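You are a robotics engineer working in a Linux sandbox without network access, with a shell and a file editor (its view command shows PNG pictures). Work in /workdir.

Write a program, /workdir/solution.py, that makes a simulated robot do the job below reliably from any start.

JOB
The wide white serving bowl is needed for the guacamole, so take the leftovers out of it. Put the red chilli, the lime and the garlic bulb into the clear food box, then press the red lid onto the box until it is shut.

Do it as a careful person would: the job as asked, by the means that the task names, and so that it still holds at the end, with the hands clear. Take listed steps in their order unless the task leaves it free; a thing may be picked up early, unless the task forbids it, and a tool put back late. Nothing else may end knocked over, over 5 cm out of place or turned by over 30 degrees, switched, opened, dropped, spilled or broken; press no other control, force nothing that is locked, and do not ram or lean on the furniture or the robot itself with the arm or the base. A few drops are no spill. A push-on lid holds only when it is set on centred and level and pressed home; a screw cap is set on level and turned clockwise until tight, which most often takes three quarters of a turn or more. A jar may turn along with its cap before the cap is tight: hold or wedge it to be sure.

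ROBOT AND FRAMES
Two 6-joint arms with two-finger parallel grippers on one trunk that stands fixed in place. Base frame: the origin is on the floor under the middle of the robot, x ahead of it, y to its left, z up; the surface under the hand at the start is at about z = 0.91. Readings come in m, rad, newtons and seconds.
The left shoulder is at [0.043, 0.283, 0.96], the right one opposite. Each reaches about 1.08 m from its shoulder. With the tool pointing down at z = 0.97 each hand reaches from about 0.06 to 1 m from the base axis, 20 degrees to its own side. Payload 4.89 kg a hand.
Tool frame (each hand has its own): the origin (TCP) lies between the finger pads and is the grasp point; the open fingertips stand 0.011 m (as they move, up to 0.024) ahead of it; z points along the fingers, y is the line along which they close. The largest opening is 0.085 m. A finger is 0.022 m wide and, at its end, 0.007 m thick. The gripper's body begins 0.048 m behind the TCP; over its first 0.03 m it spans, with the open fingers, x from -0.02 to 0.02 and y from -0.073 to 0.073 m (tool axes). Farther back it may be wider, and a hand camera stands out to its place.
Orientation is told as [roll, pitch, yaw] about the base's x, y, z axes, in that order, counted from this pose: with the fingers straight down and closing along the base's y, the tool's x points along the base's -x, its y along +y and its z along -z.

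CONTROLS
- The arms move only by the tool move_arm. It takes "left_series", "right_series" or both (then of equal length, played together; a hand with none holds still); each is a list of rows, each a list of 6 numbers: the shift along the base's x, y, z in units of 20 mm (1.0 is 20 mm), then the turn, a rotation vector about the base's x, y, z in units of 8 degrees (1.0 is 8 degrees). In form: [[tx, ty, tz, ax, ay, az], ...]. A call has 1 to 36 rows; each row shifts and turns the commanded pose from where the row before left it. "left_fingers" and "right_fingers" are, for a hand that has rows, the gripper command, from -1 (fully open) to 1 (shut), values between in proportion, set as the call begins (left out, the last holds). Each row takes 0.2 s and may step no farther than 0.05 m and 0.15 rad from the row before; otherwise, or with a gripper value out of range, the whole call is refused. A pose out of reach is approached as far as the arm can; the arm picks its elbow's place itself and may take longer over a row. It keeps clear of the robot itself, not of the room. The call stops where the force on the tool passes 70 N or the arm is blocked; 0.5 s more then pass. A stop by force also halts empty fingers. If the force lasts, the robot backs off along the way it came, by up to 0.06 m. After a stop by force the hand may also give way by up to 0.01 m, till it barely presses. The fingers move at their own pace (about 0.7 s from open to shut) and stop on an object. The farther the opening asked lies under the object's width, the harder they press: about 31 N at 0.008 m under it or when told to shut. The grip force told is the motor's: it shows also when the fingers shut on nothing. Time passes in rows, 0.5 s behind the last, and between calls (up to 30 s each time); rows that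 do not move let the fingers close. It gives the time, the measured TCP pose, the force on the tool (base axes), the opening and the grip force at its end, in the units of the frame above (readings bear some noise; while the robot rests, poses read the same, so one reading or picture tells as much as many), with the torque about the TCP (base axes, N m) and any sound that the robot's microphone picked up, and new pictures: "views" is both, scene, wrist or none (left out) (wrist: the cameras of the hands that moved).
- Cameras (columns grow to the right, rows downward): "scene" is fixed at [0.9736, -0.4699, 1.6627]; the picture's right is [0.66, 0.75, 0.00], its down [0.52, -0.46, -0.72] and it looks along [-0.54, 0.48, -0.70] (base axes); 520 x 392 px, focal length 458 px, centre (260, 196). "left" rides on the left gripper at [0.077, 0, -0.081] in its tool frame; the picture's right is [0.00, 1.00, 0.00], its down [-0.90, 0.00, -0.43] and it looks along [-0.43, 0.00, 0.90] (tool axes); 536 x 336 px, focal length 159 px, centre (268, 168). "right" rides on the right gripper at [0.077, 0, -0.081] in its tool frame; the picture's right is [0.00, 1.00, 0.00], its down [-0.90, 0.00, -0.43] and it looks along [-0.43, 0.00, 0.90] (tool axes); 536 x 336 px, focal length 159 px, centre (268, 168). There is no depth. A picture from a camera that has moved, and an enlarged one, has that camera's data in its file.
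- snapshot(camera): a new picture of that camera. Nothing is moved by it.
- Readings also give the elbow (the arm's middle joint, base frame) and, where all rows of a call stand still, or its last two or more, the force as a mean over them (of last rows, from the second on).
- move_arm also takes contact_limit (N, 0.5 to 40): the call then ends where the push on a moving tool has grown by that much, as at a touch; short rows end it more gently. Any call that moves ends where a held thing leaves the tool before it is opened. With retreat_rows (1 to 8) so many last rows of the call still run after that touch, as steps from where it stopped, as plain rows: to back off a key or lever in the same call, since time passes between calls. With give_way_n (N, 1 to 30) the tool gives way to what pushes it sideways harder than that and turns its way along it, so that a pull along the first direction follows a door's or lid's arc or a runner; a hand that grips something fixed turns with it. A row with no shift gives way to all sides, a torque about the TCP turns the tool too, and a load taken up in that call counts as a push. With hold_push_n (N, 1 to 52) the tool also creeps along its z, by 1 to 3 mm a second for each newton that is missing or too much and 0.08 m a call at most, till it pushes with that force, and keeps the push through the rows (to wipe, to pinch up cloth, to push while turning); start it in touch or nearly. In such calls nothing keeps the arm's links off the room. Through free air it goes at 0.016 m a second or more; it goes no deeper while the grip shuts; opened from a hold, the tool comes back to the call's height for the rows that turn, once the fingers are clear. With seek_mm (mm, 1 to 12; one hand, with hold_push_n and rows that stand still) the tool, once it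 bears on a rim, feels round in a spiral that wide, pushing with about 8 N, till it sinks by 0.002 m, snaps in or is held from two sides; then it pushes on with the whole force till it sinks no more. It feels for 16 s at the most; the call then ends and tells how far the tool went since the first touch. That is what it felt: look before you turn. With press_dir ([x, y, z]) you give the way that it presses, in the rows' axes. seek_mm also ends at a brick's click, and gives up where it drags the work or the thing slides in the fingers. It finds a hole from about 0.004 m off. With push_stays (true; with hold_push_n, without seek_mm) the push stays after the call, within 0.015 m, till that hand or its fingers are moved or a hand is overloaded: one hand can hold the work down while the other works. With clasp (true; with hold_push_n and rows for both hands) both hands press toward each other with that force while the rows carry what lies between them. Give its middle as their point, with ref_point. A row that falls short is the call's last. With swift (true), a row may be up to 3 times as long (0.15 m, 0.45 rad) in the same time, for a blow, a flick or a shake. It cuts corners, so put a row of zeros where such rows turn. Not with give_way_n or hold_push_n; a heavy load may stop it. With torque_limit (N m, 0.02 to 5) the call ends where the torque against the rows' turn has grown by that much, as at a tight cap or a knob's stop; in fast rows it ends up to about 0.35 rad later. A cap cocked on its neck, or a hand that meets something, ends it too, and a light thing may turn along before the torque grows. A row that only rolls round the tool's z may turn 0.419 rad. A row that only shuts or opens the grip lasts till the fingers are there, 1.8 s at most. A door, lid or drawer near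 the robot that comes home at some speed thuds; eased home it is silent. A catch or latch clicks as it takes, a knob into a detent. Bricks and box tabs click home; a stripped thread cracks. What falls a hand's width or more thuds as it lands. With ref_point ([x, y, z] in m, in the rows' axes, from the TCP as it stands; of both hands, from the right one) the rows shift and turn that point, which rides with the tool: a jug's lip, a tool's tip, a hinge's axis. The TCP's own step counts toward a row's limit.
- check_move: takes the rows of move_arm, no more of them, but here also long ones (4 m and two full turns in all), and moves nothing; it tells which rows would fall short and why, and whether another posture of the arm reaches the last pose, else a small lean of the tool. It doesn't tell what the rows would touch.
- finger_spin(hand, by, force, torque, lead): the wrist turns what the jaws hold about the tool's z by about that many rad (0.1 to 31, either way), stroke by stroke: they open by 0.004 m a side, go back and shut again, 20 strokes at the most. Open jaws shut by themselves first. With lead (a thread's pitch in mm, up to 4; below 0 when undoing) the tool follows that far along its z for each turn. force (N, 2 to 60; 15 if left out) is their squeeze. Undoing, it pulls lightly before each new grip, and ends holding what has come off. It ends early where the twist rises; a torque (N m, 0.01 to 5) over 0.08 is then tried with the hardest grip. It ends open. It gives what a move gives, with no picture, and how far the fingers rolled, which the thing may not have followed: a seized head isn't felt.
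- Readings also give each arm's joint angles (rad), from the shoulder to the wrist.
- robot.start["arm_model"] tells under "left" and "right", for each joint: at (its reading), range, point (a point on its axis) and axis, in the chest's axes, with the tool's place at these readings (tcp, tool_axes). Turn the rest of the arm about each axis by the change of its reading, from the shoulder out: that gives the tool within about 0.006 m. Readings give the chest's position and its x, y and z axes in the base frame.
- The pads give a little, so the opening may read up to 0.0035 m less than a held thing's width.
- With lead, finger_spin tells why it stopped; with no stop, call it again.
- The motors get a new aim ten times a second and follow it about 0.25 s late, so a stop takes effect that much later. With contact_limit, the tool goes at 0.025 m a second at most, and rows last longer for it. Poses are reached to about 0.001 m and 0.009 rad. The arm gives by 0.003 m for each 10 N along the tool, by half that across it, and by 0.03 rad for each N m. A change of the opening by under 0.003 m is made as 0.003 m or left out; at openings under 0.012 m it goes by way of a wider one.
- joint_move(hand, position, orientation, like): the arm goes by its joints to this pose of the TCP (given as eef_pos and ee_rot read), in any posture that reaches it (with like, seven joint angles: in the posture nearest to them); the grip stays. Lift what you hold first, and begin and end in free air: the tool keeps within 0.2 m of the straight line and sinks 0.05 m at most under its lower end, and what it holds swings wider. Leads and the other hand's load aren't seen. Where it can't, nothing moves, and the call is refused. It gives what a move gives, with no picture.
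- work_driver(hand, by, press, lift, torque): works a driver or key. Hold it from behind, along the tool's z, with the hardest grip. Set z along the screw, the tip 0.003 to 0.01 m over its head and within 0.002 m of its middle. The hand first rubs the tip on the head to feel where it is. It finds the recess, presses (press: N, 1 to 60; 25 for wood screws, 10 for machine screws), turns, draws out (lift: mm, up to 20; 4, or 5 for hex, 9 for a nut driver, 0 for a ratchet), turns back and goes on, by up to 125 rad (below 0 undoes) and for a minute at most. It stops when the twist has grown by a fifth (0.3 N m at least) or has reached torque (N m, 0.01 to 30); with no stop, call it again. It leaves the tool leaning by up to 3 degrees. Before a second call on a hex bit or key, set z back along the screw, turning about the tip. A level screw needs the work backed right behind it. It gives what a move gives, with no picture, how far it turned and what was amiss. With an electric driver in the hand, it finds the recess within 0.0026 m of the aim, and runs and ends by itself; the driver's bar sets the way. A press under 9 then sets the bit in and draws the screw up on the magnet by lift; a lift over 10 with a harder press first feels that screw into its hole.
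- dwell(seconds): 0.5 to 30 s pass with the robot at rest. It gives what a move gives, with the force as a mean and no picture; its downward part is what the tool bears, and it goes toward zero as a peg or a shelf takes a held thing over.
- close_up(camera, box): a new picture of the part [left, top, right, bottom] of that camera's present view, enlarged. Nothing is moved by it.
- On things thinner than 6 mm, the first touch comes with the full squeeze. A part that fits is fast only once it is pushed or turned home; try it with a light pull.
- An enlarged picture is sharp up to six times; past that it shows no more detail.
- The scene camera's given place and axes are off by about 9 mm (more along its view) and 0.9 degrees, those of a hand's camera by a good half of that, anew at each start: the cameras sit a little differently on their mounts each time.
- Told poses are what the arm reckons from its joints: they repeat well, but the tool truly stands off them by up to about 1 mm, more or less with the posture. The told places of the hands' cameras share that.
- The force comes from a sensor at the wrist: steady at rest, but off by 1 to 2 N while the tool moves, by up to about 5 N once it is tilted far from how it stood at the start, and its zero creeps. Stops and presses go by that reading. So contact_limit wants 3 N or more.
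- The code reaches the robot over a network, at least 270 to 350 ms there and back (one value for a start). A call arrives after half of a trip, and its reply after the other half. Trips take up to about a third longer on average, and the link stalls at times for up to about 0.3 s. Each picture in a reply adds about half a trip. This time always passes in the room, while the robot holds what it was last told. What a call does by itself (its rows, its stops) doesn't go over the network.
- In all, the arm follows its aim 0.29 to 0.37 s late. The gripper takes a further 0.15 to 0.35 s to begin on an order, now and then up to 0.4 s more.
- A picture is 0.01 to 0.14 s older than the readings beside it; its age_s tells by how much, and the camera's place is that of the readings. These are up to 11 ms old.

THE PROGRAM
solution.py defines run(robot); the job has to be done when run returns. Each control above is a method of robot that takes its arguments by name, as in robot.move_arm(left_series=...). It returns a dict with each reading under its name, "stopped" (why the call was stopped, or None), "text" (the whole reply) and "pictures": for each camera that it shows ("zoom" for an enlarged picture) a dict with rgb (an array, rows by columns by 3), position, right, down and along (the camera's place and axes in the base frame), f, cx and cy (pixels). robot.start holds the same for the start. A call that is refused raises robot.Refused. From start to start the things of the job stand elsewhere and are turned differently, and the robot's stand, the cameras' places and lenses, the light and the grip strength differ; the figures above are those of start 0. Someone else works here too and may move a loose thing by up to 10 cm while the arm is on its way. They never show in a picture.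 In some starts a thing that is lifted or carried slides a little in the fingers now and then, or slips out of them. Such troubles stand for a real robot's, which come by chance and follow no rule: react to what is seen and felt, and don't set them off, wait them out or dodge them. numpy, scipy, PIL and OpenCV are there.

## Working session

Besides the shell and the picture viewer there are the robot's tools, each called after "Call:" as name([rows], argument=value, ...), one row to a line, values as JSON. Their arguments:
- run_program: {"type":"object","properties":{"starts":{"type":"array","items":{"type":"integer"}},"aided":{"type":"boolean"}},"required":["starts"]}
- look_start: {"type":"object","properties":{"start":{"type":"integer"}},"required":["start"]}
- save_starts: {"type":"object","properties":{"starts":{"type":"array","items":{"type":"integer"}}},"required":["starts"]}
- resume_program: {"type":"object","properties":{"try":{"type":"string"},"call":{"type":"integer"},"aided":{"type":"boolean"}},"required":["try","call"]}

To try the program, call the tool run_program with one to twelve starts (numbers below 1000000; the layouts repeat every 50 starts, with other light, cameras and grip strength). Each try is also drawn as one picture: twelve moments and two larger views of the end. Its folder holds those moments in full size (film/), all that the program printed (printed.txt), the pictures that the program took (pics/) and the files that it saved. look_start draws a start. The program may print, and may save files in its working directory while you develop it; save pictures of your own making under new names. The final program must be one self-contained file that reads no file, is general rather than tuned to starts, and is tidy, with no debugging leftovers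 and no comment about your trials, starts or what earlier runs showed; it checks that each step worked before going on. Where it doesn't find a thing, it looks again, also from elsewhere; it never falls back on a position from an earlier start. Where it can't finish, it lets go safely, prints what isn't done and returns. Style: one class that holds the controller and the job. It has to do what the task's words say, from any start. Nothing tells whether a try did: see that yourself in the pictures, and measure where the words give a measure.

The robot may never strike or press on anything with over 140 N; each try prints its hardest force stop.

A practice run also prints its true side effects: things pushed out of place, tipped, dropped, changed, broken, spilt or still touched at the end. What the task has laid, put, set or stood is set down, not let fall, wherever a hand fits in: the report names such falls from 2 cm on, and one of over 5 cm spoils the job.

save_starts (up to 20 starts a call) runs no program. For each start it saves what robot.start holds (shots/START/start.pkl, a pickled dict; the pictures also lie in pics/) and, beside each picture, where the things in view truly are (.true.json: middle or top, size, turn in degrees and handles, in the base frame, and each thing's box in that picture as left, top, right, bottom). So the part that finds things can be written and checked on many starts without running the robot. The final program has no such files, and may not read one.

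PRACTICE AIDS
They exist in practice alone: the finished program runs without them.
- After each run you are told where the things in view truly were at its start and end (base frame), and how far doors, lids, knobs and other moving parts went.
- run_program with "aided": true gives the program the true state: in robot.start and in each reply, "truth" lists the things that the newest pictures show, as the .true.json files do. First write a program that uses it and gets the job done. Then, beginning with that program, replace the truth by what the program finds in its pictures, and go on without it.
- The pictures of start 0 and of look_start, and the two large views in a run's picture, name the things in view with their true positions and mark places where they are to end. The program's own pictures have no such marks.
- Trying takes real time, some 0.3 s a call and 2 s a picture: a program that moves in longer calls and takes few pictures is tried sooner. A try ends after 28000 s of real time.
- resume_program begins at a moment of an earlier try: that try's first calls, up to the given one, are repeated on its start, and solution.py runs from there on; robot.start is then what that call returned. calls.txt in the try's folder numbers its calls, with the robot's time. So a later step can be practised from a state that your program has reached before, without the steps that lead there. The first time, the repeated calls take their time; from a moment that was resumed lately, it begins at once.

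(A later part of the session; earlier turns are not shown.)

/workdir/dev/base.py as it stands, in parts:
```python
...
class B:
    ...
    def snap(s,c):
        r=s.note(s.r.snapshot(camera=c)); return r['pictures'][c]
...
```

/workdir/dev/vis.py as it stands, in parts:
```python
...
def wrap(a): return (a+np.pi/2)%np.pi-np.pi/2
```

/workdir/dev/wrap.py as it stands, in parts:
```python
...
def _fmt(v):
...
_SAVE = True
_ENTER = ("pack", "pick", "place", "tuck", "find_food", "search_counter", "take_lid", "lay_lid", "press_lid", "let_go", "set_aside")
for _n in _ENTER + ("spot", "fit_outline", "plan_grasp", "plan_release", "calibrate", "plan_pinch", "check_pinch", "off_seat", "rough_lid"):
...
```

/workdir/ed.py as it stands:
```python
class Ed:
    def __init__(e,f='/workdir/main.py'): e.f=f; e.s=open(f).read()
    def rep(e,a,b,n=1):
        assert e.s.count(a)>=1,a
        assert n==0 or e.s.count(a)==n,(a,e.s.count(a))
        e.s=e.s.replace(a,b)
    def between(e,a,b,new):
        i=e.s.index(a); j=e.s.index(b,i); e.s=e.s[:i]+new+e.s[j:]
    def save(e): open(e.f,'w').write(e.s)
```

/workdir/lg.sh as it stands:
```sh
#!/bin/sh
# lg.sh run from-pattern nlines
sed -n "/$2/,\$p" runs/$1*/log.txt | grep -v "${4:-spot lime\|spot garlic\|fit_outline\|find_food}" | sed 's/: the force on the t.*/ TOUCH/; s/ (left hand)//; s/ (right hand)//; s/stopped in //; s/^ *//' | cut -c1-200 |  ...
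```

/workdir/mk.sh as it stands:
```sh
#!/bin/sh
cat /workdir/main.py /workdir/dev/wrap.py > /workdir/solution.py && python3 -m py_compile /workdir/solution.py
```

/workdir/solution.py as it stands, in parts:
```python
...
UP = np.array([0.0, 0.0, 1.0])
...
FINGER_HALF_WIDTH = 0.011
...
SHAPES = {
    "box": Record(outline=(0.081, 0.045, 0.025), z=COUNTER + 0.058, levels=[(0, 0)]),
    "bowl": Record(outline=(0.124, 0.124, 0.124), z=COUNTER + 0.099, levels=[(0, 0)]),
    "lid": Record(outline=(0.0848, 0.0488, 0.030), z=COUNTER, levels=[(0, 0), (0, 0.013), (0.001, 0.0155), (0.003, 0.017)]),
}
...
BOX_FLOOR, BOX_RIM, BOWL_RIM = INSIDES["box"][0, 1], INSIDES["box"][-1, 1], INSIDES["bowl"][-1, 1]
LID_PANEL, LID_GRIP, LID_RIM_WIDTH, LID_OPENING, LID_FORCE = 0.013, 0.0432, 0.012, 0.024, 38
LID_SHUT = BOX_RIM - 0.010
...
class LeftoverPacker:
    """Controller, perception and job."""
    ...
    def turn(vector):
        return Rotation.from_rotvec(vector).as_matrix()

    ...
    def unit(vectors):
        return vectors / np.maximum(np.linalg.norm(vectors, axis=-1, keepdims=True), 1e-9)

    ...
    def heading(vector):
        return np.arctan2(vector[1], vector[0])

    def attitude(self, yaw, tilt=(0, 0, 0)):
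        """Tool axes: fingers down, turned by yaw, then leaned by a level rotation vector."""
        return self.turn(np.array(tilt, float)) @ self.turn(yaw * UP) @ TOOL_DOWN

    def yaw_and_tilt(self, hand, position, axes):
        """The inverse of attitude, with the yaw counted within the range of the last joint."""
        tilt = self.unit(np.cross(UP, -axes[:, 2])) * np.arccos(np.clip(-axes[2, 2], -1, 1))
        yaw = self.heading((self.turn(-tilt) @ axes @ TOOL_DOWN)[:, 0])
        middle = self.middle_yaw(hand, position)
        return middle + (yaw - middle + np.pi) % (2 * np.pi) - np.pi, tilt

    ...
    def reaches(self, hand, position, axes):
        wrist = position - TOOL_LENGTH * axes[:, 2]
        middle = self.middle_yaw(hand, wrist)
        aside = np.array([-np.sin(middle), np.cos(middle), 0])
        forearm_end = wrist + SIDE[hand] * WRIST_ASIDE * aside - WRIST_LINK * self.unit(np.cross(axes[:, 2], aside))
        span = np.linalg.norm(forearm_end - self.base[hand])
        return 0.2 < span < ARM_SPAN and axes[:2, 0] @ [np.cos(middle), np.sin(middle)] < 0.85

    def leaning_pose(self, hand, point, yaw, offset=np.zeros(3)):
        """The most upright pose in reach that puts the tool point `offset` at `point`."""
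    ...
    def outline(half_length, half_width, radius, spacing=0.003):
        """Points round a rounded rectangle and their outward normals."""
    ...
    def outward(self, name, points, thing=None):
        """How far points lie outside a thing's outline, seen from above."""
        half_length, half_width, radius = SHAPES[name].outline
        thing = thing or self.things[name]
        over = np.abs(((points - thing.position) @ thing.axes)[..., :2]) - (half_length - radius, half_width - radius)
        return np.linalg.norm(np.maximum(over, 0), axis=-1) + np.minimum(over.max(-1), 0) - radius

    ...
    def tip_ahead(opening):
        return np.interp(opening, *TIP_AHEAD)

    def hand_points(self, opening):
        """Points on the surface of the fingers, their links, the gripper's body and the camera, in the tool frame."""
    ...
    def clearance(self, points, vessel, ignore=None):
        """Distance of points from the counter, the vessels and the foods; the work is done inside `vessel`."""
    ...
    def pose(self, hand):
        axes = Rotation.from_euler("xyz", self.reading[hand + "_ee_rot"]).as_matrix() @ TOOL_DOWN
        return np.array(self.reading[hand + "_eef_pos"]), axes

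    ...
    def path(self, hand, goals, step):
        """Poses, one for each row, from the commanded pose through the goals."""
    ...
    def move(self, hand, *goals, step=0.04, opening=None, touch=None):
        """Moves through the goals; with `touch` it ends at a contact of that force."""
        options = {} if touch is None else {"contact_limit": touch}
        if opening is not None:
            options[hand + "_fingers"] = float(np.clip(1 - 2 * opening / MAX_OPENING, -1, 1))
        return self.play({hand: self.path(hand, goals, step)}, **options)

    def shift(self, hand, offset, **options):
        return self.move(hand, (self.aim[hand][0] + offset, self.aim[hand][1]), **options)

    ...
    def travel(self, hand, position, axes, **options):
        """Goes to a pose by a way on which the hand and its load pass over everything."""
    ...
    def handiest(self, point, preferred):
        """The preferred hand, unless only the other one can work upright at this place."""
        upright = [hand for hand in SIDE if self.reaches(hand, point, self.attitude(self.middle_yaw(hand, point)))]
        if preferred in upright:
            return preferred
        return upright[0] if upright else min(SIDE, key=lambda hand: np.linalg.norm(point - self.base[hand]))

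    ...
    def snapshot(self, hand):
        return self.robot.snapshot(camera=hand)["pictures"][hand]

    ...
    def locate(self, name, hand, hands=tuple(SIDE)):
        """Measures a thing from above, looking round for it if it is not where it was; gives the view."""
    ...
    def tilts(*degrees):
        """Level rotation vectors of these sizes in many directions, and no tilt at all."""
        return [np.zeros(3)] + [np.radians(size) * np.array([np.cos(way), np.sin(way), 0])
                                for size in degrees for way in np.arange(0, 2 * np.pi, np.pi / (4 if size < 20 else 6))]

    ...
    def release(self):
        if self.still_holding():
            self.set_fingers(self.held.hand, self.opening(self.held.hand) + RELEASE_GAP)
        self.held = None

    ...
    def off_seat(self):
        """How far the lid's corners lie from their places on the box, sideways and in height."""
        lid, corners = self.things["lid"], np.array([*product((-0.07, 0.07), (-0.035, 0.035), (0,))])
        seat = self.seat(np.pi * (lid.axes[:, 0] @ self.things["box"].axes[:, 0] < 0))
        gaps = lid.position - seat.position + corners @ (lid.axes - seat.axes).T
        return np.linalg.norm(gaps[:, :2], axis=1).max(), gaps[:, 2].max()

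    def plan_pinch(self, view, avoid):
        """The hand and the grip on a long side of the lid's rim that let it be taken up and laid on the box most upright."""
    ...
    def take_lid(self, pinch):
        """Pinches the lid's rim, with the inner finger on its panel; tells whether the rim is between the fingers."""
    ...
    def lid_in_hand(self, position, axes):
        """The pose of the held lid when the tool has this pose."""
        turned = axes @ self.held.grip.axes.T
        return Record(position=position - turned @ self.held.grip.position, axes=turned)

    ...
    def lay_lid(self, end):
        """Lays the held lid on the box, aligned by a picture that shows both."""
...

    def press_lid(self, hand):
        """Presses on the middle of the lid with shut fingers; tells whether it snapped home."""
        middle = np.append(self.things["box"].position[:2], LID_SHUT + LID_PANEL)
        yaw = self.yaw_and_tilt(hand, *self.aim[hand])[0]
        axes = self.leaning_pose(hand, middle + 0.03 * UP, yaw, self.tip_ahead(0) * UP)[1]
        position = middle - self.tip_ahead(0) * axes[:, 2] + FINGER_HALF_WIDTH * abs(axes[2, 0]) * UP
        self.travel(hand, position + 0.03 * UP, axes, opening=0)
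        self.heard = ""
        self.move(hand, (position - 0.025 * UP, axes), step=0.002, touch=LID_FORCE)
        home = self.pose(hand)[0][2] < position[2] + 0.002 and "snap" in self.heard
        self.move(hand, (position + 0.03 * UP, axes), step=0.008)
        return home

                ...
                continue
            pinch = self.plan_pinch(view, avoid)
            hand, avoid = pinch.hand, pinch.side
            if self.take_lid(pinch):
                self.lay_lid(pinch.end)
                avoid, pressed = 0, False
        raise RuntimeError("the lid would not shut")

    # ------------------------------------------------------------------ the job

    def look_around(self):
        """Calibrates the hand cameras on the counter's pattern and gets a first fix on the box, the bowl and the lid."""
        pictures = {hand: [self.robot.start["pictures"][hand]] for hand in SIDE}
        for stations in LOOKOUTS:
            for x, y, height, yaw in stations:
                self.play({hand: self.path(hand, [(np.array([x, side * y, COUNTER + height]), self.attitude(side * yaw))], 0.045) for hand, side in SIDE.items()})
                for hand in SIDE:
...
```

```bash
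cd /workdir && cat > /tmp/e3.py <<'E'
import sys; sys.path.insert(0,'/workdir')
from ed import Ed
e=Ed()
e.between('''    def press_lid(self, hand):''','''    # ------------------------------------------------------------------ the job''','''    def nudge_lid(self, hand):
        """Pushes a lid that hangs askew on the box from its low side, so that its high side drops over the rim as well."""
        lid, box = self.things["lid"], self.things["box"]
        slope, offset = lid.axes[:, 2] @ box.axes, (lid.position - box.position) @ box.axes
        k = 0 if abs(slope[0]) > 0.02 and abs(slope[1]) < 0.1 else 1
        way = -box.axes[:, k] * np.copysign(1, slope[k] if abs(slope[k]) > 0.02 else offset[k])
        half, opening = SHAPES["lid"].outline[k], (0.015, 0.06)[k]
        edge = lid.position - half * way + (0.003 - half * abs(slope[k])) * UP
        hand, tip = self.handiest(edge - 0.02 * way + 0.06 * UP, hand), self.tip_ahead(opening) * UP
        now = self.yaw_and_tilt(hand, *self.aim[hand])[0]
        axes = min((self.leaning_pose(hand, edge - 0.02 * way + 0.04 * UP, self.heading(way) + flip, tip)[1] for flip in (0, np.pi)),
                   key=lambda axes: abs(self.yaw_and_tilt(hand, edge, axes)[0] - now) + 20 * np.arccos(min(1, -axes[2, 2])))
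        points = self.hand_points(opening) @ axes.T
        lowest = points[points[:, 2] < points[:, 2].min() + 0.016]
        touching = edge - axes @ tip
        touching += way * ((edge - touching) @ way - (lowest @ way).max()) + UP * (edge[2] - touching[2] - lowest[:, 2].min())
        start = touching - 0.006 * way
        if self.clearance(start + points, "box")[self.outward("bowl", start + points) < 0.003].min(initial=1) < 0.002:
            return
        self.travel(hand, start + 0.04 * UP, axes, opening=opening)
        if self.move(hand, (start, axes), step=0.004, touch=3):
            self.move(hand, (touching + (max(0.002, (box.position - lid.position) @ way) + 0.002) * way, axes), step=0.0015, touch=8)
            self.shift(hand, -0.004 * way)
        self.shift(hand, 0.04 * UP, step=0.015)

    def press_lid(self, hand):
        """Presses on the middle of the lid with shut fingers; tells whether it snapped home."""
        middle = np.append(self.things["lid"].position[:2], LID_SHUT + LID_PANEL)
        yaw = self.yaw_and_tilt(hand, *self.aim[hand])[0]
        axes = self.leaning_pose(hand, middle + 0.03 * UP, yaw, self.tip_ahead(0) * UP)[1]
        position = middle - self.tip_ahead(0) * axes[:, 2] + FINGER_HALF_WIDTH * abs(axes[2, 0]) * UP
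        self.travel(hand, position + 0.03 * UP, axes, opening=0)
        self.heard = ""
        self.move(hand, (position - 0.025 * UP, axes), step=0.002, touch=LID_FORCE)
        home = self.pose(hand)[0][2] < position[2] + 0.003 and "snap" in self.heard
        self.move(hand, (position + 0.03 * UP, axes), step=0.008)
        return home

    def close_box(self):
        """Lays the lid on the box, eases it over the rim and presses it; takes it up again if it slips away or will not snap."""
        hand, avoid, nudges, presses = "right", 0, 0, 0
        for _ in range(40):
            if "lid" in self.things:
                hand = self.handiest(self.things["lid"].position + 0.05 * UP, hand)
            view = self.locate("lid", hand)
            sideways, height = self.off_seat()
            on_box = sideways < 0.012 and -0.016 < height < 0.014
            if on_box and height > -0.005 and nudges < 4:
                nudges += 1
                self.nudge_lid(hand)
            elif on_box and presses < (2 if height < -0.005 else 1):
                presses += 1
                if self.press_lid(hand):
                    self.undone.remove("lid")
                    return
            else:
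                pinch = self.plan_pinch(view, avoid)
                hand, avoid = pinch.hand, pinch.side
                if self.take_lid(pinch):
                    self.lay_lid(pinch.end)
                    avoid = nudges = presses = 0
        raise RuntimeError("the lid would not shut")

''')
e.save()
s=open('/workdir/dev/wrap.py').read()
s=s.replace('"lay_lid", "press_lid"','"lay_lid", "nudge_lid", "press_lid"')
open('/workdir/dev/wrap.py','w').write(s)
E
python3 /tmp/e3.py && ./mk.sh && cat > dev/nudgetest.py <<'E'

def _nudge_test(self):
    self.look_around()
    rng = np.random.default_rng(int(round(self.robot.start["left_eef_pos"][0] * 1e4)))
    seat0 = self.seat
    hand = "right"
    for trial in range(4):
        off = rng.uniform(-0.004, 0.004, 3)
        for _ in range(5):
            pinch = self.plan_pinch(self.locate("lid", hand), 0)
            hand = pinch.hand
            if self.take_lid(pinch):
                def seat(end):
                    s = seat0(end)
                    s.position = s.position + s.axes[:, :2] @ off[:2]
                    s.axes = s.axes @ self.turn(off[2] / 0.12 * UP)
                    return s
                self.seat = seat
                self.lay_lid(pinch.end)
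                self.seat = seat0
                self.locate("lid", hand)
                if self.off_seat()[0] < 0.012: break
        print("off", _fmt(off))
        for k in range(6):
            lid, box = self.things["lid"], self.things["box"]
            T = self.robot.truth
            print("   seen", np.round(self.off_seat(), 4), _fmt((lid.position - box.position) @ box.axes), _fmt(lid.axes[:, 2] @ box.axes), T.get("lid"), T.get("food box"))
            if self.off_seat()[1] < -0.005 or self.off_seat()[0] > 0.012 or k == 5: break
            self.nudge_lid(hand)
            self.locate("lid", hand)
LeftoverPacker.run = _nudge_test
E
cat dev/nudgetest.py >> solution.py
```

```text
(no output)
```

Call:
run_program(starts=[3,14,7,8], aided=true)

```text
start 3: the program ran to its end; ended at 180 s after 90 calls; force stops 0; side effects: none; picture: runs/019_start3/film.png
truly, at the start (base frame, m): chilli middle [0.744, 0.254, 0.928], turned -108.0 degrees; food box middle [0.826, -0.013, 0.94], turned 91.0 degrees; lime middle [0.715, 0.277, 0.941], turned -34.0 degrees; garlic bulb middle [0.695, 0.233, 0.948], turned -41.0 degrees; lid middle [0.582, -0.16, 0.918], turned -90.0 degrees
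truly, at the end (base frame, m): chilli middle [0.744, 0.254, 0.928], turned -108.0 degrees; food box middle [0.827, -0.013, 0.94], turned 91.0 degrees; lime middle [0.715, 0.277, 0.941], turned -34.0 degrees; garlic bulb middle [0.695, 0.233, 0.948], turned -41.0 degrees; lid middle [0.826, -0.013, 0.971], turned -89.0 degrees; serving bowl middle [0.74, 0.25, 0.96], turned -90.0 degrees; black phone middle [0.878, -0.204, 0.914], turned -85.0 degrees; blue glass mixing bowl middle [1.107, 0.181, 0.964], turned -90.0 degrees; striped chopping board middle [1.097, -0.165, 0.922], turned -90.0 degrees; potato masher middle [0.76, 0.62, 0.94], turned -90.0 degrees
truly, parts that move: third worktop cupboard drawer slides from 0 (shut) to 340 (open) mm: 0 at the start, 0 to 0 on the way, 0 at the end; fourth worktop cupboard drawer slides from 0 (shut) to 340 (open) mm: 0 at the start, 0 to 0 on the way, 0 at the end
off [-0.0029, 0.0014, 0.0006]
   seen [0.0049 0.005 ] [-0.0026, 0.0029, -0.0004] [-0.0598, 0.1247, 0.9904] ([0.823, -0.015, 0.977], -88.0, 7) ([0.826, -0.013, 0.94], 91.0, 0)
   seen [ 0.0019 -0.0081] [-0.0012, -0.0015, -0.0064] [-0.0089, 0.0204, 0.9998] ([0.828, -0.013, 0.971], -89.0, 0) ([0.828, -0.013, 0.94], 91.0, 0)
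off [-0.0019, -0.0029, 0.0035]
   seen [0.0051 0.0079] [-0.0023, -0.0032, 0.0012] [-0.0457, -0.1827, 0.9821] ([0.835, -0.015, 0.978], -89.0, 11) ([0.829, -0.013, 0.94], 91.0, 0)
   seen [ 0.0037 -0.0081] [-0.0013, 0.0032, -0.0064] [-0.0114, 0.0139, 0.9998] ([0.827, -0.013, 0.971], -89.0, 0) ([0.827, -0.013, 0.94], 91.0, 0)
off [-0.0014, 0.0, 0.0004]
   seen [ 0.0009 -0.009 ] [-0.0007, 0.0005, -0.0065] [-0.0056, 0.0026, 1.0] ([0.827, -0.013, 0.971], -89.0, 0) ([0.827, -0.013, 0.94], 91.0, 0)
off [-0.0021, 0.0002, -0.0011]
   seen [ 0.0016 -0.0089] [-0.0007, 0.001, -0.0063] [-0.0044, 0.0024, 1.0] ([0.826, -0.013, 0.971], -89.0, 0) ([0.827, -0.013, 0.94], 91.0, 0)
sim time 179.3 calls 90

start 14: the program ran to its end; ended at 187 s after 116 calls; force stops 0; side effects: none; picture: runs/019_start14/film.png
truly, at the start (base frame, m): chilli middle [0.694, 0.204, 0.928], turned -108.0 degrees; food box middle [0.688, -0.016, 0.94], turned 175.0 degrees; lime middle [0.665, 0.227, 0.941], turned -34.0 degrees; garlic bulb middle [0.645, 0.183, 0.948], turned -41.0 degrees; serving bowl middle [0.69, 0.2, 0.96], turned -90.0 degrees; lid middle [0.707, -0.21, 0.918], turned -90.0 degrees
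truly, at the end (base frame, m): chilli middle [0.694, 0.204, 0.928], turned -108.0 degrees; food box middle [0.693, -0.012, 0.94], turned 172.0 degrees; lime middle [0.665, 0.227, 0.941], turned -34.0 degrees; garlic bulb middle [0.645, 0.183, 0.948], turned -41.0 degrees; lid middle [0.691, -0.008, 0.977], turned -8.0 degrees; scored avocado cube middle [0.942, -0.059, 0.953], turned 103.0 degrees; scored avocado cube middle [0.944, -0.036, 0.951], turned 103.0 degrees; scored avocado cube middle [0.947, -0.08, 0.956], turned 103.0 degrees; scored avocado cube middle [0.955, -0.011, 0.95], turned 103.0 degrees; scored avocado cube middle [0.965, -0.056, 0.95], turned 103.0 degrees; big avocado half middle [0.964, -0.053, 0.955], turned 103.0 degrees; scored avocado cube middle [0.975, -0.03, 0.95], turned 103.0 degrees; serving bowl middle [0.69, 0.2, 0.96], turned -90.0 degrees; scored avocado cube middle [0.97, -0.079, 0.952], turned 103.0 degrees; scored avocado cube middle [0.988, -0.053, 0.953], turned 103.0 degrees; scored avocado cube middle [0.989, -0.094, 0.96], turned 103.0 degrees
off [-0.0031, -0.0005, 0.0003]
   seen [0.003  0.0105] [-0.0024, -0.0001, 0.0026] [-0.0962, -0.1192, 0.9882] ([0.692, -0.015, 0.979], -5.0, 8) ([0.688, -0.016, 0.94], 175.0, 0)
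   seen [0.0035 0.0104] [-0.0028, -0.0003, 0.0026] [-0.096, -0.1185, 0.9883] ([0.692, -0.015, 0.979], -5.0, 8) ([0.688, -0.016, 0.94], 175.0, 0)
   seen [0.0035 0.0104] [-0.0028, -0.0003, 0.0026] [-0.0958, -0.1188, 0.9883] ([0.692, -0.015, 0.979], -5.0, 8) ([0.688, -0.016, 0.94], 175.0, 0)
   seen [0.0035 0.0104] [-0.0028, -0.0003, 0.0025] [-0.0955, -0.1182, 0.9884] ([0.692, -0.015, 0.979], -5.0, 8) ([0.688, -0.016, 0.94], 175.0, 0)
   seen [0.0035 0.0104] [-0.0028, -0.0003, 0.0025] [-0.0955, -0.118, 0.9884] ([0.692, -0.015, 0.979], -5.0, 8) ([0.688, -0.016, 0.94], 175.0, 0)
   seen [0.0035 0.0103] [-0.0028, -0.0003, 0.0025] [-0.0953, -0.1176, 0.9885] ([0.692, -0.015, 0.979], -5.0, 8) ([0.688, -0.016, 0.94], 175.0, 0)
off [-0.0003, 0.0008, 0.003]
   seen [0.004  0.0002] [0.0006, 0.0017, 0.003] [-0.0015, -0.0026, 1.0] ([0.691, -0.018, 0.979], -7.0, 0) ([0.692, -0.017, 0.94], 171.0, 0)
   seen [ 0.0029 -0.0076] [-0.0002, -0.0026, -0.0054] [-0.0036, -0.0147, 0.9999] ([0.692, -0.014, 0.971], -8.0, 0) ([0.692, -0.014, 0.94], 172.0, 0)
off [0.0007, 0.0013, -0.0008]
   seen [0.0034 0.0031] [0.0006, 0.0026, -0.0003] [-0.004, 0.1742, 0.9847] ([0.691, -0.018, 0.976], -8.0, 9) ([0.692, -0.015, 0.94], 172.0, 0)
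   seen [ 0.0027 -0.0078] [-0.0005, -0.0025, -0.0051] [0.0004, 0.0099, 1.0] ([0.693, -0.012, 0.971], -8.0, 0) ([0.692, -0.012, 0.94], 172.0, 0)
off [0.0012, -0.0019, -0.0037]
   seen [0.003  0.0065] [0.0018, -0.0017, 0.001] [0.052, -0.1373, 0.9892] ([0.691, -0.008, 0.977], -8.0, 7) ([0.693, -0.012, 0.94], 172.0, 0)
   seen [0.0029 0.0061] [0.0019, -0.0015, 0.0007] [0.053, -0.1334, 0.9896] ([0.691, -0.008, 0.977], -8.0, 7) ([0.693, -0.012, 0.94], 172.0, 0)
   seen [0.0033 0.006 ] [0.0023, -0.0017, 0.0007] [0.0526, -0.1324, 0.9898] ([0.691, -0.008, 0.977], -8.0, 7) ([0.693, -0.012, 0.94], 172.0, 0)
   seen [0.0033 0.006 ] [0.0022, -0.0016, 0.0007] [0.0519, -0.1328, 0.9898] ([0.691, -0.008, 0.977], -8.0, 7) ([0.693, -0.012, 0.94], 172.0, 0)
   seen [0.0033 0.006 ] [0.0022, -0.0016, 0.0007] [0.0524, -0.132, 0.9899] ([0.691, -0.008, 0.977], -8.0, 7) ([0.693, -0.012, 0.94], 172.0, 0)
   seen [0.0032 0.006 ] [0.0022, -0.0016, 0.0007] [0.0522, -0.1324, 0.9898] ([0.691, -0.008, 0.977], -8.0, 7) ([0.693, -0.012, 0.94], 172.0, 0)
sim time 186.5 calls 116

start 7: the program ran to its end; ended at 212 s after 109 calls; force stops 0; side effects: none; picture: runs/019_start7/film.png
truly, at the start (base frame, m): chilli middle [0.694, 0.154, 0.928], turned -108.0 degrees; food box middle [0.744, -0.126, 0.94], turned -125.0 degrees; lime middle [0.665, 0.177, 0.941], turned -34.0 degrees; garlic bulb middle [0.645, 0.133, 0.948], turned -41.0 degrees; lid middle [0.63, -0.385, 0.918], turned -90.0 degrees; serving bowl middle [0.69, 0.15, 0.96], turned -90.0 degrees
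truly, at the end (base frame, m): chilli middle [0.694, 0.154, 0.928], turned -108.0 degrees; food box middle [0.744, -0.125, 0.94], turned -125.0 degrees; lime middle [0.665, 0.177, 0.941], turned -34.0 degrees; garlic bulb middle [0.645, 0.133, 0.948], turned -41.0 degrees; lid middle [0.744, -0.126, 0.971], turned -125.0 degrees; scored avocado cube middle [0.947, -0.13, 0.956], turned 103.0 degrees; scored avocado cube middle [0.942, -0.109, 0.953], turned 103.0 degrees; scored avocado cube middle [0.961, -0.148, 0.96], turned 103.0 degrees; scored avocado cube middle [0.944, -0.086, 0.951], turned 103.0 degrees; black phone middle [0.828, -0.304, 0.914], turned -85.0 degrees; scored avocado cube middle [0.97, -0.129, 0.952], turned 103.0 degrees; big avocado half middle [0.964, -0.103, 0.955], turned 103.0 degrees; scored avocado cube middle [0.965, -0.106, 0.95], turned 103.0 degrees; scored avocado cube middle [0.989, -0.144, 0.96], turned 103.0 degrees; scored avocado cube middle [0.955, -0.061, 0.95], turned 103.0 degrees; scored avocado cube middle [0.975, -0.08, 0.95], turned 103.0 degrees
off [-0.0009, -0.003, 0.0009]
   seen [0.004  0.0023] [-0.0011, -0.0028, -0.0009] [0.005, -0.1679, 0.9858] ([0.747, -0.129, 0.976], -124.0, 9) ([0.744, -0.126, 0.94], -125.0, 0)
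   seen [ 0.0032 -0.0087] [-0.0, 0.0028, -0.0061] [0.0031, 0.0064, 1.0] ([0.742, -0.124, 0.971], -125.0, 0) ([0.742, -0.124, 0.94], -125.0, 0)
off [-0.0018, 0.0035, -0.0025]
   seen [0.0071 0.0083] [-0.0027, 0.0048, 0.0018] [-0.0373, 0.1909, 0.9809] ([0.735, -0.122, 0.978], -125.0, 11) ([0.741, -0.124, 0.94], -125.0, 0)
   seen [ 0.0024 -0.0087] [-0.0006, -0.0017, -0.0061] [0.0017, -0.0095, 1.0] ([0.743, -0.125, 0.971], -125.0, 0) ([0.742, -0.125, 0.94], -125.0, 0)
off [0.0005, -0.0013, 0.0039]
   seen [0.0033 0.0004] [0.0002, -0.0007, 0.0027] [0.0086, 0.0018, 1.0] ([0.742, -0.124, 0.979], -123.0, 0) ([0.742, -0.125, 0.94], -125.0, 0)
   seen [0.0055 0.009 ] [0.0013, 0.004, 0.0018] [0.0457, 0.1997, 0.9788] ([0.738, -0.12, 0.978], -126.0, 11) ([0.742, -0.125, 0.94], -125.0, 0)
   seen [ 0.0021 -0.0084] [-0.0002, -0.002, -0.0058] [0.0029, 0.0049, 1.0] ([0.743, -0.125, 0.971], -125.0, 0) ([0.743, -0.125, 0.94], -125.0, 0)
off [-0.0004, 0.0, -0.0016]
   seen [0.0041 0.0085] [-0.0004, 0.0024, 0.0019] [0.047, 0.184, 0.9818] ([0.74, -0.122, 0.978], -126.0, 10) ([0.743, -0.125, 0.94], -125.0, 0)
   seen [ 0.0016 -0.0083] [-0.0002, -0.0013, -0.0058] [0.0021, -0.0096, 1.0] ([0.744, -0.126, 0.971], -125.0, 0) ([0.744, -0.125, 0.94], -125.0, 0)
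sim time 211.5 calls 109

start 8: the program ran to its end; ended at 196 s after 112 calls; force stops 0; side effects: none; picture: runs/019_start8/film.png
truly, at the start (base frame, m): chilli middle [0.694, 0.154, 0.928], turned -108.0 degrees; food box middle [0.498, -0.096, 0.94], turned 4.0 degrees; lime middle [0.665, 0.177, 0.941], turned -34.0 degrees; garlic bulb middle [0.645, 0.133, 0.948], turned -41.0 degrees; serving bowl middle [0.69, 0.15, 0.96], turned -90.0 degrees; lid middle [0.63, -0.322, 0.918], turned -90.0 degrees; potato masher middle [0.71, 0.52, 0.94], turned -90.0 degrees
truly, at the end (base frame, m): chilli middle [0.694, 0.154, 0.928], turned -108.0 degrees; food box middle [0.495, -0.097, 0.94], turned 3.0 degrees; lime middle [0.665, 0.177, 0.941], turned -34.0 degrees; garlic bulb middle [0.645, 0.133, 0.948], turned -41.0 degrees; lid middle [0.495, -0.098, 0.971], turned 3.0 degrees; serving bowl middle [0.69, 0.15, 0.96], turned -90.0 degrees; potato masher middle [0.71, 0.52, 0.94], turned -90.0 degrees
off [0.0026, -0.0018, 0.0027]
   seen [0.0045 0.0014] [-0.0035, -0.0003, -0.0015] [-0.0767, 0.0124, 0.997] ([0.493, -0.096, 0.975], 5.0, 4) ([0.498, -0.096, 0.94], 4.0, 0)
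   seen [0.0015 0.    ] [0.0003, -0.0006, -0.0021] [-0.0485, -0.0493, 0.9976] ([0.497, -0.097, 0.974], 4.0, 4) ([0.498, -0.096, 0.94], 4.0, 0)
   seen [ 0.0022 -0.0082] [0.0016, -0.0006, -0.0054] [-0.0001, 0.0052, 1.0] ([0.499, -0.096, 0.971], 4.0, 0) ([0.498, -0.096, 0.94], 4.0, 0)
off [-0.0036, 0.0006, -0.0012]
   seen [0.0024 0.001 ] [0.0021, -0.0001, -0.0015] [0.077, 0.001, 0.997] ([0.501, -0.096, 0.975], 4.0, 4) ([0.499, -0.096, 0.94], 4.0, 0)
   seen [ 0.0043 -0.0081] [-0.0042, -0.0008, -0.0055] [-0.0013, 0.0079, 1.0] ([0.494, -0.097, 0.971], 4.0, 0) ([0.495, -0.097, 0.94], 4.0, 0)
off [0.0032, 0.001, -0.0006]
   seen [0.0039 0.0015] [-0.0036, -0.0003, -0.0014] [-0.076, 0.0164, 0.997] ([0.49, -0.097, 0.975], 3.0, 4) ([0.495, -0.096, 0.94], 4.0, 0)
   seen [ 0.0004 -0.0082] [0.0003, -0.0, -0.0055] [-0.0003, 0.0087, 1.0] ([0.495, -0.096, 0.971], 3.0, 0) ([0.495, -0.096, 0.94], 4.0, 0)
off [-0.0031, -0.0039, 0.0005]
   seen [0.0039 0.0058] [0.002, 0.0022, 0.0005] [0.0557, 0.1261, 0.9905] ([0.497, -0.092, 0.977], 2.0, 7) ([0.495, -0.096, 0.94], 3.0, 0)
   seen [ 0.0022 -0.007 ] [0.0006, -0.0021, -0.005] [-0.0016, 0.0253, 0.9997] ([0.495, -0.098, 0.971], 3.0, 0) ([0.495, -0.097, 0.94], 3.0, 0)
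sim time 195.2 calls 112
```

```bash
cd /workdir; ./lg.sh 019_start14 "nudge_lid" 40 "zz"| cut -c1-170; grep THING runs/019_start3/log.txt | grep -v "cube" | cut -c1-140
```

```text
> nudge_lid (right) #25
= nudge_lid right -> None
#26 t=48.4 r rows=1 [0.7479, -0.0191, 1.0694] [0.0, -0.002, -0.082] w=0.0213/0.0 F=[-0.5, -0.3, -0.3]  
= fit_outline lid -> {position=[0.7226, -0.0331, 0.91] axes=R(h=-3.9,z=[0.0, 0.0, 1.0]) share=0.3841 sure=False}
= rough_lid  -> {position=[0.6936, -0.0118, 0.9745] axes=R(h=-4.0,z=[0.15, 0.22, 0.96]) error=0.0001}
= fit_outline lid -> {position=[0.6915, -0.0141, 0.9706] axes=R(h=174.4,z=[0.11, 0.11, 0.99]) share=1.0000 sure=True}
= off_seat  -> (0.0035,0.0104)
= off_seat  -> (0.0035,0.0104)
= off_seat  -> (0.0035,0.0104)
> nudge_lid (right) #27
= nudge_lid right -> None
#28 t=50.3 r rows=1 [0.7479, -0.0191, 1.0694] [0.0, -0.002, -0.082] w=0.0213/0.0 F=[-0.3, -0.2, -0.1]  
= fit_outline lid -> {position=[0.7226, -0.0331, 0.91] axes=R(h=-3.9,z=[0.0, 0.0, 1.0]) share=0.3841 sure=False}
= rough_lid  -> {position=[0.6935, -0.0118, 0.9746] axes=R(h=-3.9,z=[0.15, 0.22, 0.96]) error=0.0001}
= fit_outline lid -> {position=[0.6915, -0.0141, 0.9706] axes=R(h=174.4,z=[0.11, 0.11, 0.99]) share=1.0000 sure=True}
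= off_seat  -> (0.0035,0.0104)
= off_seat  -> (0.0035,0.0104)
= off_seat  -> (0.0035,0.0104)
> nudge_lid (right) #29
= nudge_lid right -> None
#30 t=52.1 r rows=1 [0.7479, -0.0191, 1.0694] [0.0, -0.002, -0.082] w=0.0213/0.1 F=[-0.5, 0.1, -0.1]  
= fit_outline lid -> {position=[0.7226, -0.033, 0.91] axes=R(h=-3.9,z=[0.0, 0.0, 1.0]) share=0.3780 sure=False}
= rough_lid  -> {position=[0.6935, -0.0118, 0.9746] axes=R(h=-4.0,z=[0.15, 0.22, 0.96]) error=0.0001}
= fit_outline lid -> {position=[0.6915, -0.0141, 0.9705] axes=R(h=174.4,z=[0.11, 0.11, 0.99]) share=1.0000 sure=True}
= off_seat  -> (0.0035,0.0104)
= off_seat  -> (0.0035,0.0104)
= off_seat  -> (0.0035,0.0104)
> nudge_lid (right) #31
= nudge_lid right -> None
#32 t=54.0 r rows=1 [0.7479, -0.0191, 1.0694] [0.0, -0.002, -0.082] w=0.0213/0.0 F=[-0.7, 0.4, -0.6]  
= fit_outline lid -> {position=[0.7226, -0.033, 0.91] axes=R(h=-3.9,z=[0.0, 0.0, 1.0]) share=0.3720 sure=False}
= rough_lid  -> {position=[0.6935, -0.0118, 0.9746] axes=R(h=-4.0,z=[0.15, 0.22, 0.96]) error=0.0001}
= fit_outline lid -> {position=[0.6915, -0.0141, 0.9705] axes=R(h=174.4,z=[0.11, 0.11, 0.99]) share=1.0000 sure=True}
= off_seat  -> (0.0035,0.0104)
= off_seat  -> (0.0035,0.0104)
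= off_seat  -> (0.0035,0.0104)
> nudge_lid (right) #33
= nudge_lid right -> None
#34 t=56.0 r rows=1 [0.7479, -0.0191, 1.0694] [0.0, -0.002, -0.082] w=0.0213/0.1 F=[-0.7, -0.1, -0.2]  
= fit_outline lid -> {position=[0.7226, -0.0331, 0.91] axes=R(h=-3.9,z=[0.0, 0.0, 1.0]) share=0.3841 sure=False}
      THING chilli [0.744, 0.254, 0.928] [0.123, 0.018, 0.02] [0.915, 0.941]
      THING food box [0.826, -0.013, 0.94] [0.162, 0.09, 0.061] [0.91, 0.971]
      THING lime [0.715, 0.277, 0.941] [0.059, 0.048, 0.046] [0.918, 0.964]
      THING garlic bulb [0.695, 0.233, 0.948] [0.056, 0.056, 0.051] [0.903, 0.994]
      THING lid [0.582, -0.16, 0.918] [0.17, 0.098, 0.017] [0.91, 0.927]
      THING serving bowl [0.74, 0.25, 0.96] [0.25, 0.246, 0.1] [0.91, 1.01]
      THING black phone [0.878, -0.204, 0.914] [0.14, 0.068, 0.009] [0.91, 0.919]
      THING third worktop cupboard drawer [0.685, 0.16, 0.761] None None
      THING fourth worktop cupboard drawer [0.685, -0.32, 0.761] None None
      THING potato masher [0.76, 0.62, 0.94] [0.257, 0.09, 0.06] [0.91, 0.97]
      THING striped chopping board [1.097, -0.165, 0.922] [0.5, 0.332, 0.025] [0.91, 0.935]
      THING blue glass mixing bowl [1.107, 0.181, 0.964] [0.241, 0.241, 0.108] [0.91, 1.018]
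      THING big avocado half [1.014, -0.003, 0.955] [0.115, 0.073, 0.039] [0.935, 0.974]
```

```bash
cd /workdir && cat > /tmp/e4.py <<'E'
import sys; sys.path.insert(0,'/workdir')
from ed import Ed
e=Ed()
e.between('''        half, opening = SHAPES["lid"].outline[k], (0.015, 0.06)[k]''','''    def press_lid(self, hand):''','''        half = SHAPES["lid"].outline[k]
        edge = lid.position - half * way + (0.003 - half * abs(slope[k])) * UP
        hand, best = self.handiest(edge - 0.02 * way + 0.06 * UP, hand), Record(cost=np.inf)
        for flip, tilt in product((0, np.pi), self.tilts(8, 16, 26)):
            axes = self.attitude(self.heading(way) + flip, box.axes @ tilt)
            opening = 0.06 if k and abs(axes[2, 1]) < 0.01 else 0.01
            points = self.hand_points(opening) @ axes.T
            tips = points[points[:, 2] < points[:, 2].min() + 0.016]
            touching = edge - np.cross(UP, way) * (tips @ np.cross(UP, way)).mean() - way * (tips @ way).max() - UP * tips[:, 2].min()
            start = touching - 0.006 * way
            cost = 20 * np.linalg.norm(tilt) + abs(self.yaw_and_tilt(hand, start, axes)[0] - self.yaw_and_tilt(hand, *self.aim[hand])[0])
            clear = np.maximum(self.outward("bowl", start + points), (start + points)[:, 2] - BOWL_RIM).min() > 0.005
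            if cost < best.cost and clear and self.reaches(hand, start + 0.04 * UP, axes):
                best = Record(cost=cost, start=start, touching=touching, axes=axes, opening=opening)
        if np.isfinite(best.cost):
            self.travel(hand, best.start + 0.04 * UP, best.axes, opening=best.opening)
            if self.move(hand, (best.start, best.axes), step=0.004, touch=3):
                push = max(0.002, (box.position - lid.position) @ way) + 0.0015
                self.move(hand, (best.touching + push * way, best.axes), step=0.0015, touch=8)
                self.shift(hand, -0.004 * way)
            self.shift(hand, 0.04 * UP, step=0.015)

''')
e.save()
E
python3 /tmp/e4.py && ./mk.sh && cat > dev/droptest.py <<'E'

def _drop_test(self):
    self.look_around()
    rng = np.random.default_rng(int(round(self.robot.start["left_eef_pos"][0] * 1e4)))
    carry0 = self.carry_lid
    left = [3]
    def carry(lid):
        if left[0] <= 0:
            return carry0(lid)
        left[0] -= 1
        hand = self.held.hand
        start = self.lid_in_hand(*self.aim[hand])
        box = self.things["box"]
        way = self.unit((start.position - box.position) * (1, 1, 0))
        if np.linalg.norm((start.position - box.position)[:2]) < 0.05:
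            way = -UP * 0 + np.array([0, -1.0, 0])
        reach = 1 / max(abs(way @ box.axes[:, 0]) / 0.081, abs(way @ box.axes[:, 1]) / 0.045)
        d = reach + rng.uniform(-0.025, 0.045)
        carry0(Record(position=lid.position * (0, 0, 1) + (box.position + d * way) * (1, 1, 0), axes=lid.axes))
        self.release()
        self.robot.snapshot(camera="scene")
        T = self.robot.truth
        print("drop at", round(d - reach, 3), T.get("lid"), T.get("food box"), self.robot.n)
    self.carry_lid = carry
    self.undone = ["lid"]
    try:
        self.close_box()
    except RuntimeError as t:
        print("FAIL", t)
    print(self.undone)
LeftoverPacker.run = _drop_test
E
cat dev/droptest.py >> solution.py
```

```text
(no output)
```

Call:
run_program(starts=[1,14,7,8,11,2], aided=true)

```text
start 1: the program ran to its end; ended at 137 s after 72 calls; force stops 0; side effects: none; picture: runs/020_start1/film.png
truly, at the start (base frame, m): chilli middle [0.694, 0.154, 0.928], turned -108.0 degrees; food box middle [0.706, -0.121, 0.94], turned 54.0 degrees; lime middle [0.665, 0.177, 0.941], turned -34.0 degrees; garlic bulb middle [0.645, 0.133, 0.948], turned -41.0 degrees; lid middle [0.63, -0.355, 0.918], turned -90.0 degrees; black phone middle [0.828, -0.304, 0.914], turned -85.0 degrees; serving bowl middle [0.69, 0.15, 0.96], turned -90.0 degrees
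truly, at the end (base frame, m): chilli middle [0.694, 0.154, 0.928], turned -108.0 degrees; food box middle [0.707, -0.118, 0.94], turned 53.0 degrees; lime middle [0.665, 0.177, 0.941], turned -34.0 degrees; garlic bulb middle [0.645, 0.133, 0.948], turned -41.0 degrees; lid middle [0.707, -0.118, 0.969], turned -127.0 degrees; scored avocado cube middle [0.942, -0.109, 0.953], turned 103.0 degrees; black phone middle [0.828, -0.304, 0.914], turned -85.0 degrees; scored avocado cube middle [0.947, -0.13, 0.956], turned 103.0 degrees; scored avocado cube middle [0.944, -0.086, 0.951], turned 103.0 degrees; scored avocado cube middle [0.961, -0.148, 0.96], turned 103.0 degrees; scored avocado cube middle [0.965, -0.106, 0.95], turned 103.0 degrees; big avocado half middle [0.964, -0.103, 0.955], turned 103.0 degrees; serving bowl middle [0.69, 0.15, 0.96], turned -90.0 degrees; scored avocado cube middle [0.975, -0.08, 0.95], turned 103.0 degrees; scored avocado cube middle [0.989, -0.144, 0.96], turned 103.0 degrees; scored avocado cube middle [0.988, -0.103, 0.953], turned 103.0 degrees
drop at -0.015 ([0.663, -0.224, 0.954], -139.0, 30) ([0.706, -0.121, 0.94], 54.0, 0) 21
drop at -0.012 ([0.651, -0.217, 0.956], -137.0, 27) ([0.707, -0.121, 0.94], 54.0, 0) 32
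drop at 0.013 ([0.641, -0.208, 0.955], -129.0, 26) ([0.707, -0.121, 0.94], 54.0, 0) 43
[]
sim time 136.8 calls 72

start 14: the program ran to its end; ended at 152 s after 83 calls; force stops 0; side effects: none; picture: runs/020_start14/film.png
truly, at the start (base frame, m): chilli middle [0.694, 0.204, 0.928], turned -108.0 degrees; food box middle [0.688, -0.016, 0.94], turned 175.0 degrees; lime middle [0.665, 0.227, 0.941], turned -34.0 degrees; garlic bulb middle [0.645, 0.183, 0.948], turned -41.0 degrees; serving bowl middle [0.69, 0.2, 0.96], turned -90.0 degrees; lid middle [0.707, -0.21, 0.918], turned -90.0 degrees
truly, at the end (base frame, m): chilli middle [0.694, 0.204, 0.928], turned -108.0 degrees; lime middle [0.665, 0.227, 0.941], turned -34.0 degrees; garlic bulb middle [0.645, 0.183, 0.948], turned -41.0 degrees; lid middle [0.689, -0.008, 0.969], turned -3.0 degrees; serving bowl middle [0.69, 0.2, 0.96], turned -90.0 degrees; black phone middle [0.828, -0.254, 0.914], turned -85.0 degrees; big avocado half middle [1.008, -0.153, 0.955], turned 97.0 degrees; scored avocado cube middle [1.027, -0.184, 0.959], turned 97.0 degrees; potato masher middle [0.71, 0.57, 0.94], turned -90.0 degrees; blue glass mixing bowl middle [1.057, 0.131, 0.964], turned -90.0 degrees; striped chopping board middle [1.047, -0.215, 0.922], turned -90.0 degrees
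drop at -0.018 ([0.692, -0.073, 0.954], -4.0, 53) ([0.688, -0.016, 0.94], 175.0, 0) 21
drop at 0.006 ([0.692, -0.073, 0.953], -2.0, 50) ([0.688, -0.013, 0.94], 176.0, 0) 31
drop at 0.013 ([0.677, -0.082, 0.95], -7.0, 43) ([0.688, -0.009, 0.94], 177.0, 0) 42
[]
sim time 152.2 calls 83

start 7: the program ran to its end; ended at 122 s after 62 calls; force stops 0; side effects: none; picture: runs/020_start7/film.png
truly, at the start (base frame, m): chilli middle [0.694, 0.154, 0.928], turned -108.0 degrees; food box middle [0.744, -0.126, 0.94], turned -125.0 degrees; lime middle [0.665, 0.177, 0.941], turned -34.0 degrees; garlic bulb middle [0.645, 0.133, 0.948], turned -41.0 degrees; lid middle [0.63, -0.385, 0.918], turned -90.0 degrees; serving bowl middle [0.69, 0.15, 0.96], turned -90.0 degrees
truly, at the end (base frame, m): chilli middle [0.694, 0.154, 0.928], turned -108.0 degrees; food box middle [0.745, -0.126, 0.94], turned -125.0 degrees; lime middle [0.665, 0.177, 0.941], turned -34.0 degrees; garlic bulb middle [0.645, 0.133, 0.948], turned -41.0 degrees; lid middle [0.745, -0.126, 0.969], turned -125.0 degrees; scored avocado cube middle [0.942, -0.109, 0.953], turned 103.0 degrees; scored avocado cube middle [0.947, -0.13, 0.956], turned 103.0 degrees; scored avocado cube middle [0.944, -0.086, 0.951], turned 103.0 degrees; black phone middle [0.828, -0.304, 0.914], turned -85.0 degrees; scored avocado cube middle [0.961, -0.148, 0.96], turned 103.0 degrees; scored avocado cube middle [0.955, -0.061, 0.95], turned 103.0 degrees; scored avocado cube middle [0.965, -0.106, 0.95], turned 103.0 degrees; big avocado half middle [0.964, -0.103, 0.955], turned 103.0 degrees; scored avocado cube middle [0.97, -0.129, 0.952], turned 103.0 degrees; scored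 avocado cube middle [0.975, -0.08, 0.95], turned 103.0 degrees; scored avocado cube middle [0.989, -0.144, 0.96], turned 103.0 degrees
drop at 0.002 ([0.687, -0.217, 0.956], -121.0, 26) ([0.744, -0.126, 0.94], -125.0, 0) 21
drop at -0.017 ([0.705, -0.182, 0.971], -125.0, 8) ([0.744, -0.126, 0.94], -125.0, 0) 32
drop at 0.018 ([0.67, -0.213, 0.954], -133.0, 25) ([0.744, -0.126, 0.94], -125.0, 0) 43
[]
sim time 121.8 calls 62

start 8: the program ran to its end; ended at 125 s after 66 calls; force stops 0; side effects: none; picture: runs/020_start8/film.png
truly, at the start (base frame, m): chilli middle [0.694, 0.154, 0.928], turned -108.0 degrees; food box middle [0.498, -0.096, 0.94], turned 4.0 degrees; lime middle [0.665, 0.177, 0.941], turned -34.0 degrees; garlic bulb middle [0.645, 0.133, 0.948], turned -41.0 degrees; serving bowl middle [0.69, 0.15, 0.96], turned -90.0 degrees; lid middle [0.63, -0.322, 0.918], turned -90.0 degrees; potato masher middle [0.71, 0.52, 0.94], turned -90.0 degrees
truly, at the end (base frame, m): chilli middle [0.694, 0.154, 0.928], turned -108.0 degrees; food box middle [0.499, -0.094, 0.94], turned 4.0 degrees; lime middle [0.665, 0.177, 0.941], turned -34.0 degrees; garlic bulb middle [0.645, 0.133, 0.948], turned -41.0 degrees; lid middle [0.499, -0.094, 0.969], turned 4.0 degrees; serving bowl middle [0.69, 0.15, 0.96], turned -90.0 degrees; potato masher middle [0.71, 0.52, 0.94], turned -90.0 degrees; black phone middle [0.828, -0.304, 0.914], turned -85.0 degrees
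drop at 0.033 ([0.515, -0.169, 0.949], 10.0, 43) ([0.498, -0.096, 0.94], 4.0, 0) 21
drop at -0.006 ([0.499, -0.157, 0.952], 2.0, 48) ([0.498, -0.095, 0.94], 4.0, 0) 32
drop at 0.034 ([0.504, -0.169, 0.949], 4.0, 43) ([0.498, -0.094, 0.94], 4.0, 0) 43
[]
sim time 124.8 calls 66

start 11: the program ran to its end; ended at 123 s after 62 calls; force stops 0; side effects: none; picture: runs/020_start11/film.png
truly, at the start (base frame, m): chilli middle [0.744, 0.254, 0.928], turned -108.0 degrees; food box middle [0.57, 0.022, 0.94], turned 85.0 degrees; lime middle [0.715, 0.277, 0.941], turned -34.0 degrees; garlic bulb middle [0.695, 0.233, 0.948], turned -41.0 degrees; lid middle [0.593, -0.16, 0.918], turned -90.0 degrees; serving bowl middle [0.74, 0.25, 0.96], turned -90.0 degrees
truly, at the end (base frame, m): chilli middle [0.744, 0.254, 0.928], turned -108.0 degrees; food box middle [0.57, 0.024, 0.94], turned 85.0 degrees; lime middle [0.715, 0.277, 0.941], turned -34.0 degrees; garlic bulb middle [0.695, 0.233, 0.948], turned -41.0 degrees; lid middle [0.57, 0.024, 0.969], turned -95.0 degrees; serving bowl middle [0.74, 0.25, 0.96], turned -90.0 degrees; potato masher middle [0.76, 0.62, 0.94], turned -90.0 degrees
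truly, parts that move: fourth worktop cupboard drawer slides from 0 (shut) to 340 (open) mm: 0 at the start, 0 to 0 on the way, 0 at the end; third worktop cupboard drawer slides from 0 (shut) to 340 (open) mm: 0 at the start, 0 to 0 on the way, 0 at the end
drop at 0.004 ([0.591, -0.085, 0.954], -112.0, 31) ([0.57, 0.022, 0.94], 85.0, 0) 21
drop at 0.033 ([0.589, -0.087, 0.953], -108.0, 30) ([0.57, 0.023, 0.94], 85.0, 0) 32
drop at -0.015 ([0.588, -0.087, 0.953], -112.0, 30) ([0.57, 0.023, 0.94], 85.0, 0) 43
[]
sim time 122.5 calls 62

start 2: the program ran to its end; ended at 124 s after 67 calls; force stops 0; side effects: none; picture: runs/020_start2/film.png
truly, at the start (base frame, m): chilli middle [0.644, 0.204, 0.928], turned -108.0 degrees; food box middle [0.488, -0.173, 0.94], turned -56.0 degrees; lime middle [0.615, 0.227, 0.941], turned -34.0 degrees; garlic bulb middle [0.595, 0.183, 0.948], turned -41.0 degrees; serving bowl middle [0.64, 0.2, 0.96], turned -90.0 degrees; lid middle [0.58, -0.391, 0.918], turned -90.0 degrees
truly, at the end (base frame, m): chilli middle [0.644, 0.204, 0.928], turned -108.0 degrees; food box middle [0.487, -0.168, 0.94], turned -55.0 degrees; lime middle [0.615, 0.227, 0.941], turned -34.0 degrees; garlic bulb middle [0.595, 0.183, 0.948], turned -41.0 degrees; lid middle [0.487, -0.168, 0.969], turned -55.0 degrees; black phone middle [0.778, -0.254, 0.914], turned -85.0 degrees; potato masher middle [0.66, 0.57, 0.94], turned -90.0 degrees; serving bowl middle [0.64, 0.2, 0.96], turned -90.0 degrees; fork middle [0.74, 0.57, 0.921], turned -90.0 degrees; scored avocado cube middle [0.897, -0.08, 0.956], turned 103.0 degrees; scored avocado cube middle [0.892, -0.059, 0.953], turned 103.0 degrees; scored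 avocado cube middle [0.894, -0.036, 0.951], turned 103.0 degrees; scored avocado cube middle [0.911, -0.098, 0.96], turned 103.0 degrees; tomato middle [0.72, 0.769, 0.935], turned -90.0 degrees; scored avocado cube middle [0.92, -0.079, 0.952], turned 103.0 degrees; big avocado half middle [0.914, -0.053, 0.955], turned 103.0 degrees
drop at 0.022 ([0.517, -0.274, 0.955], -39.0, 32) ([0.488, -0.173, 0.94], -56.0, 0) 21
drop at -0.018 ([0.479, -0.275, 0.948], -35.0, 40) ([0.488, -0.173, 0.94], -56.0, 0) 32
drop at 0.033 ([0.483, -0.268, 0.948], -12.0, 40) ([0.488, -0.172, 0.94], -55.0, 0) 42
[]
sim time 123.8 calls 67
```

```bash
cd /workdir; ./mk.sh
```

```text
(no output)
```

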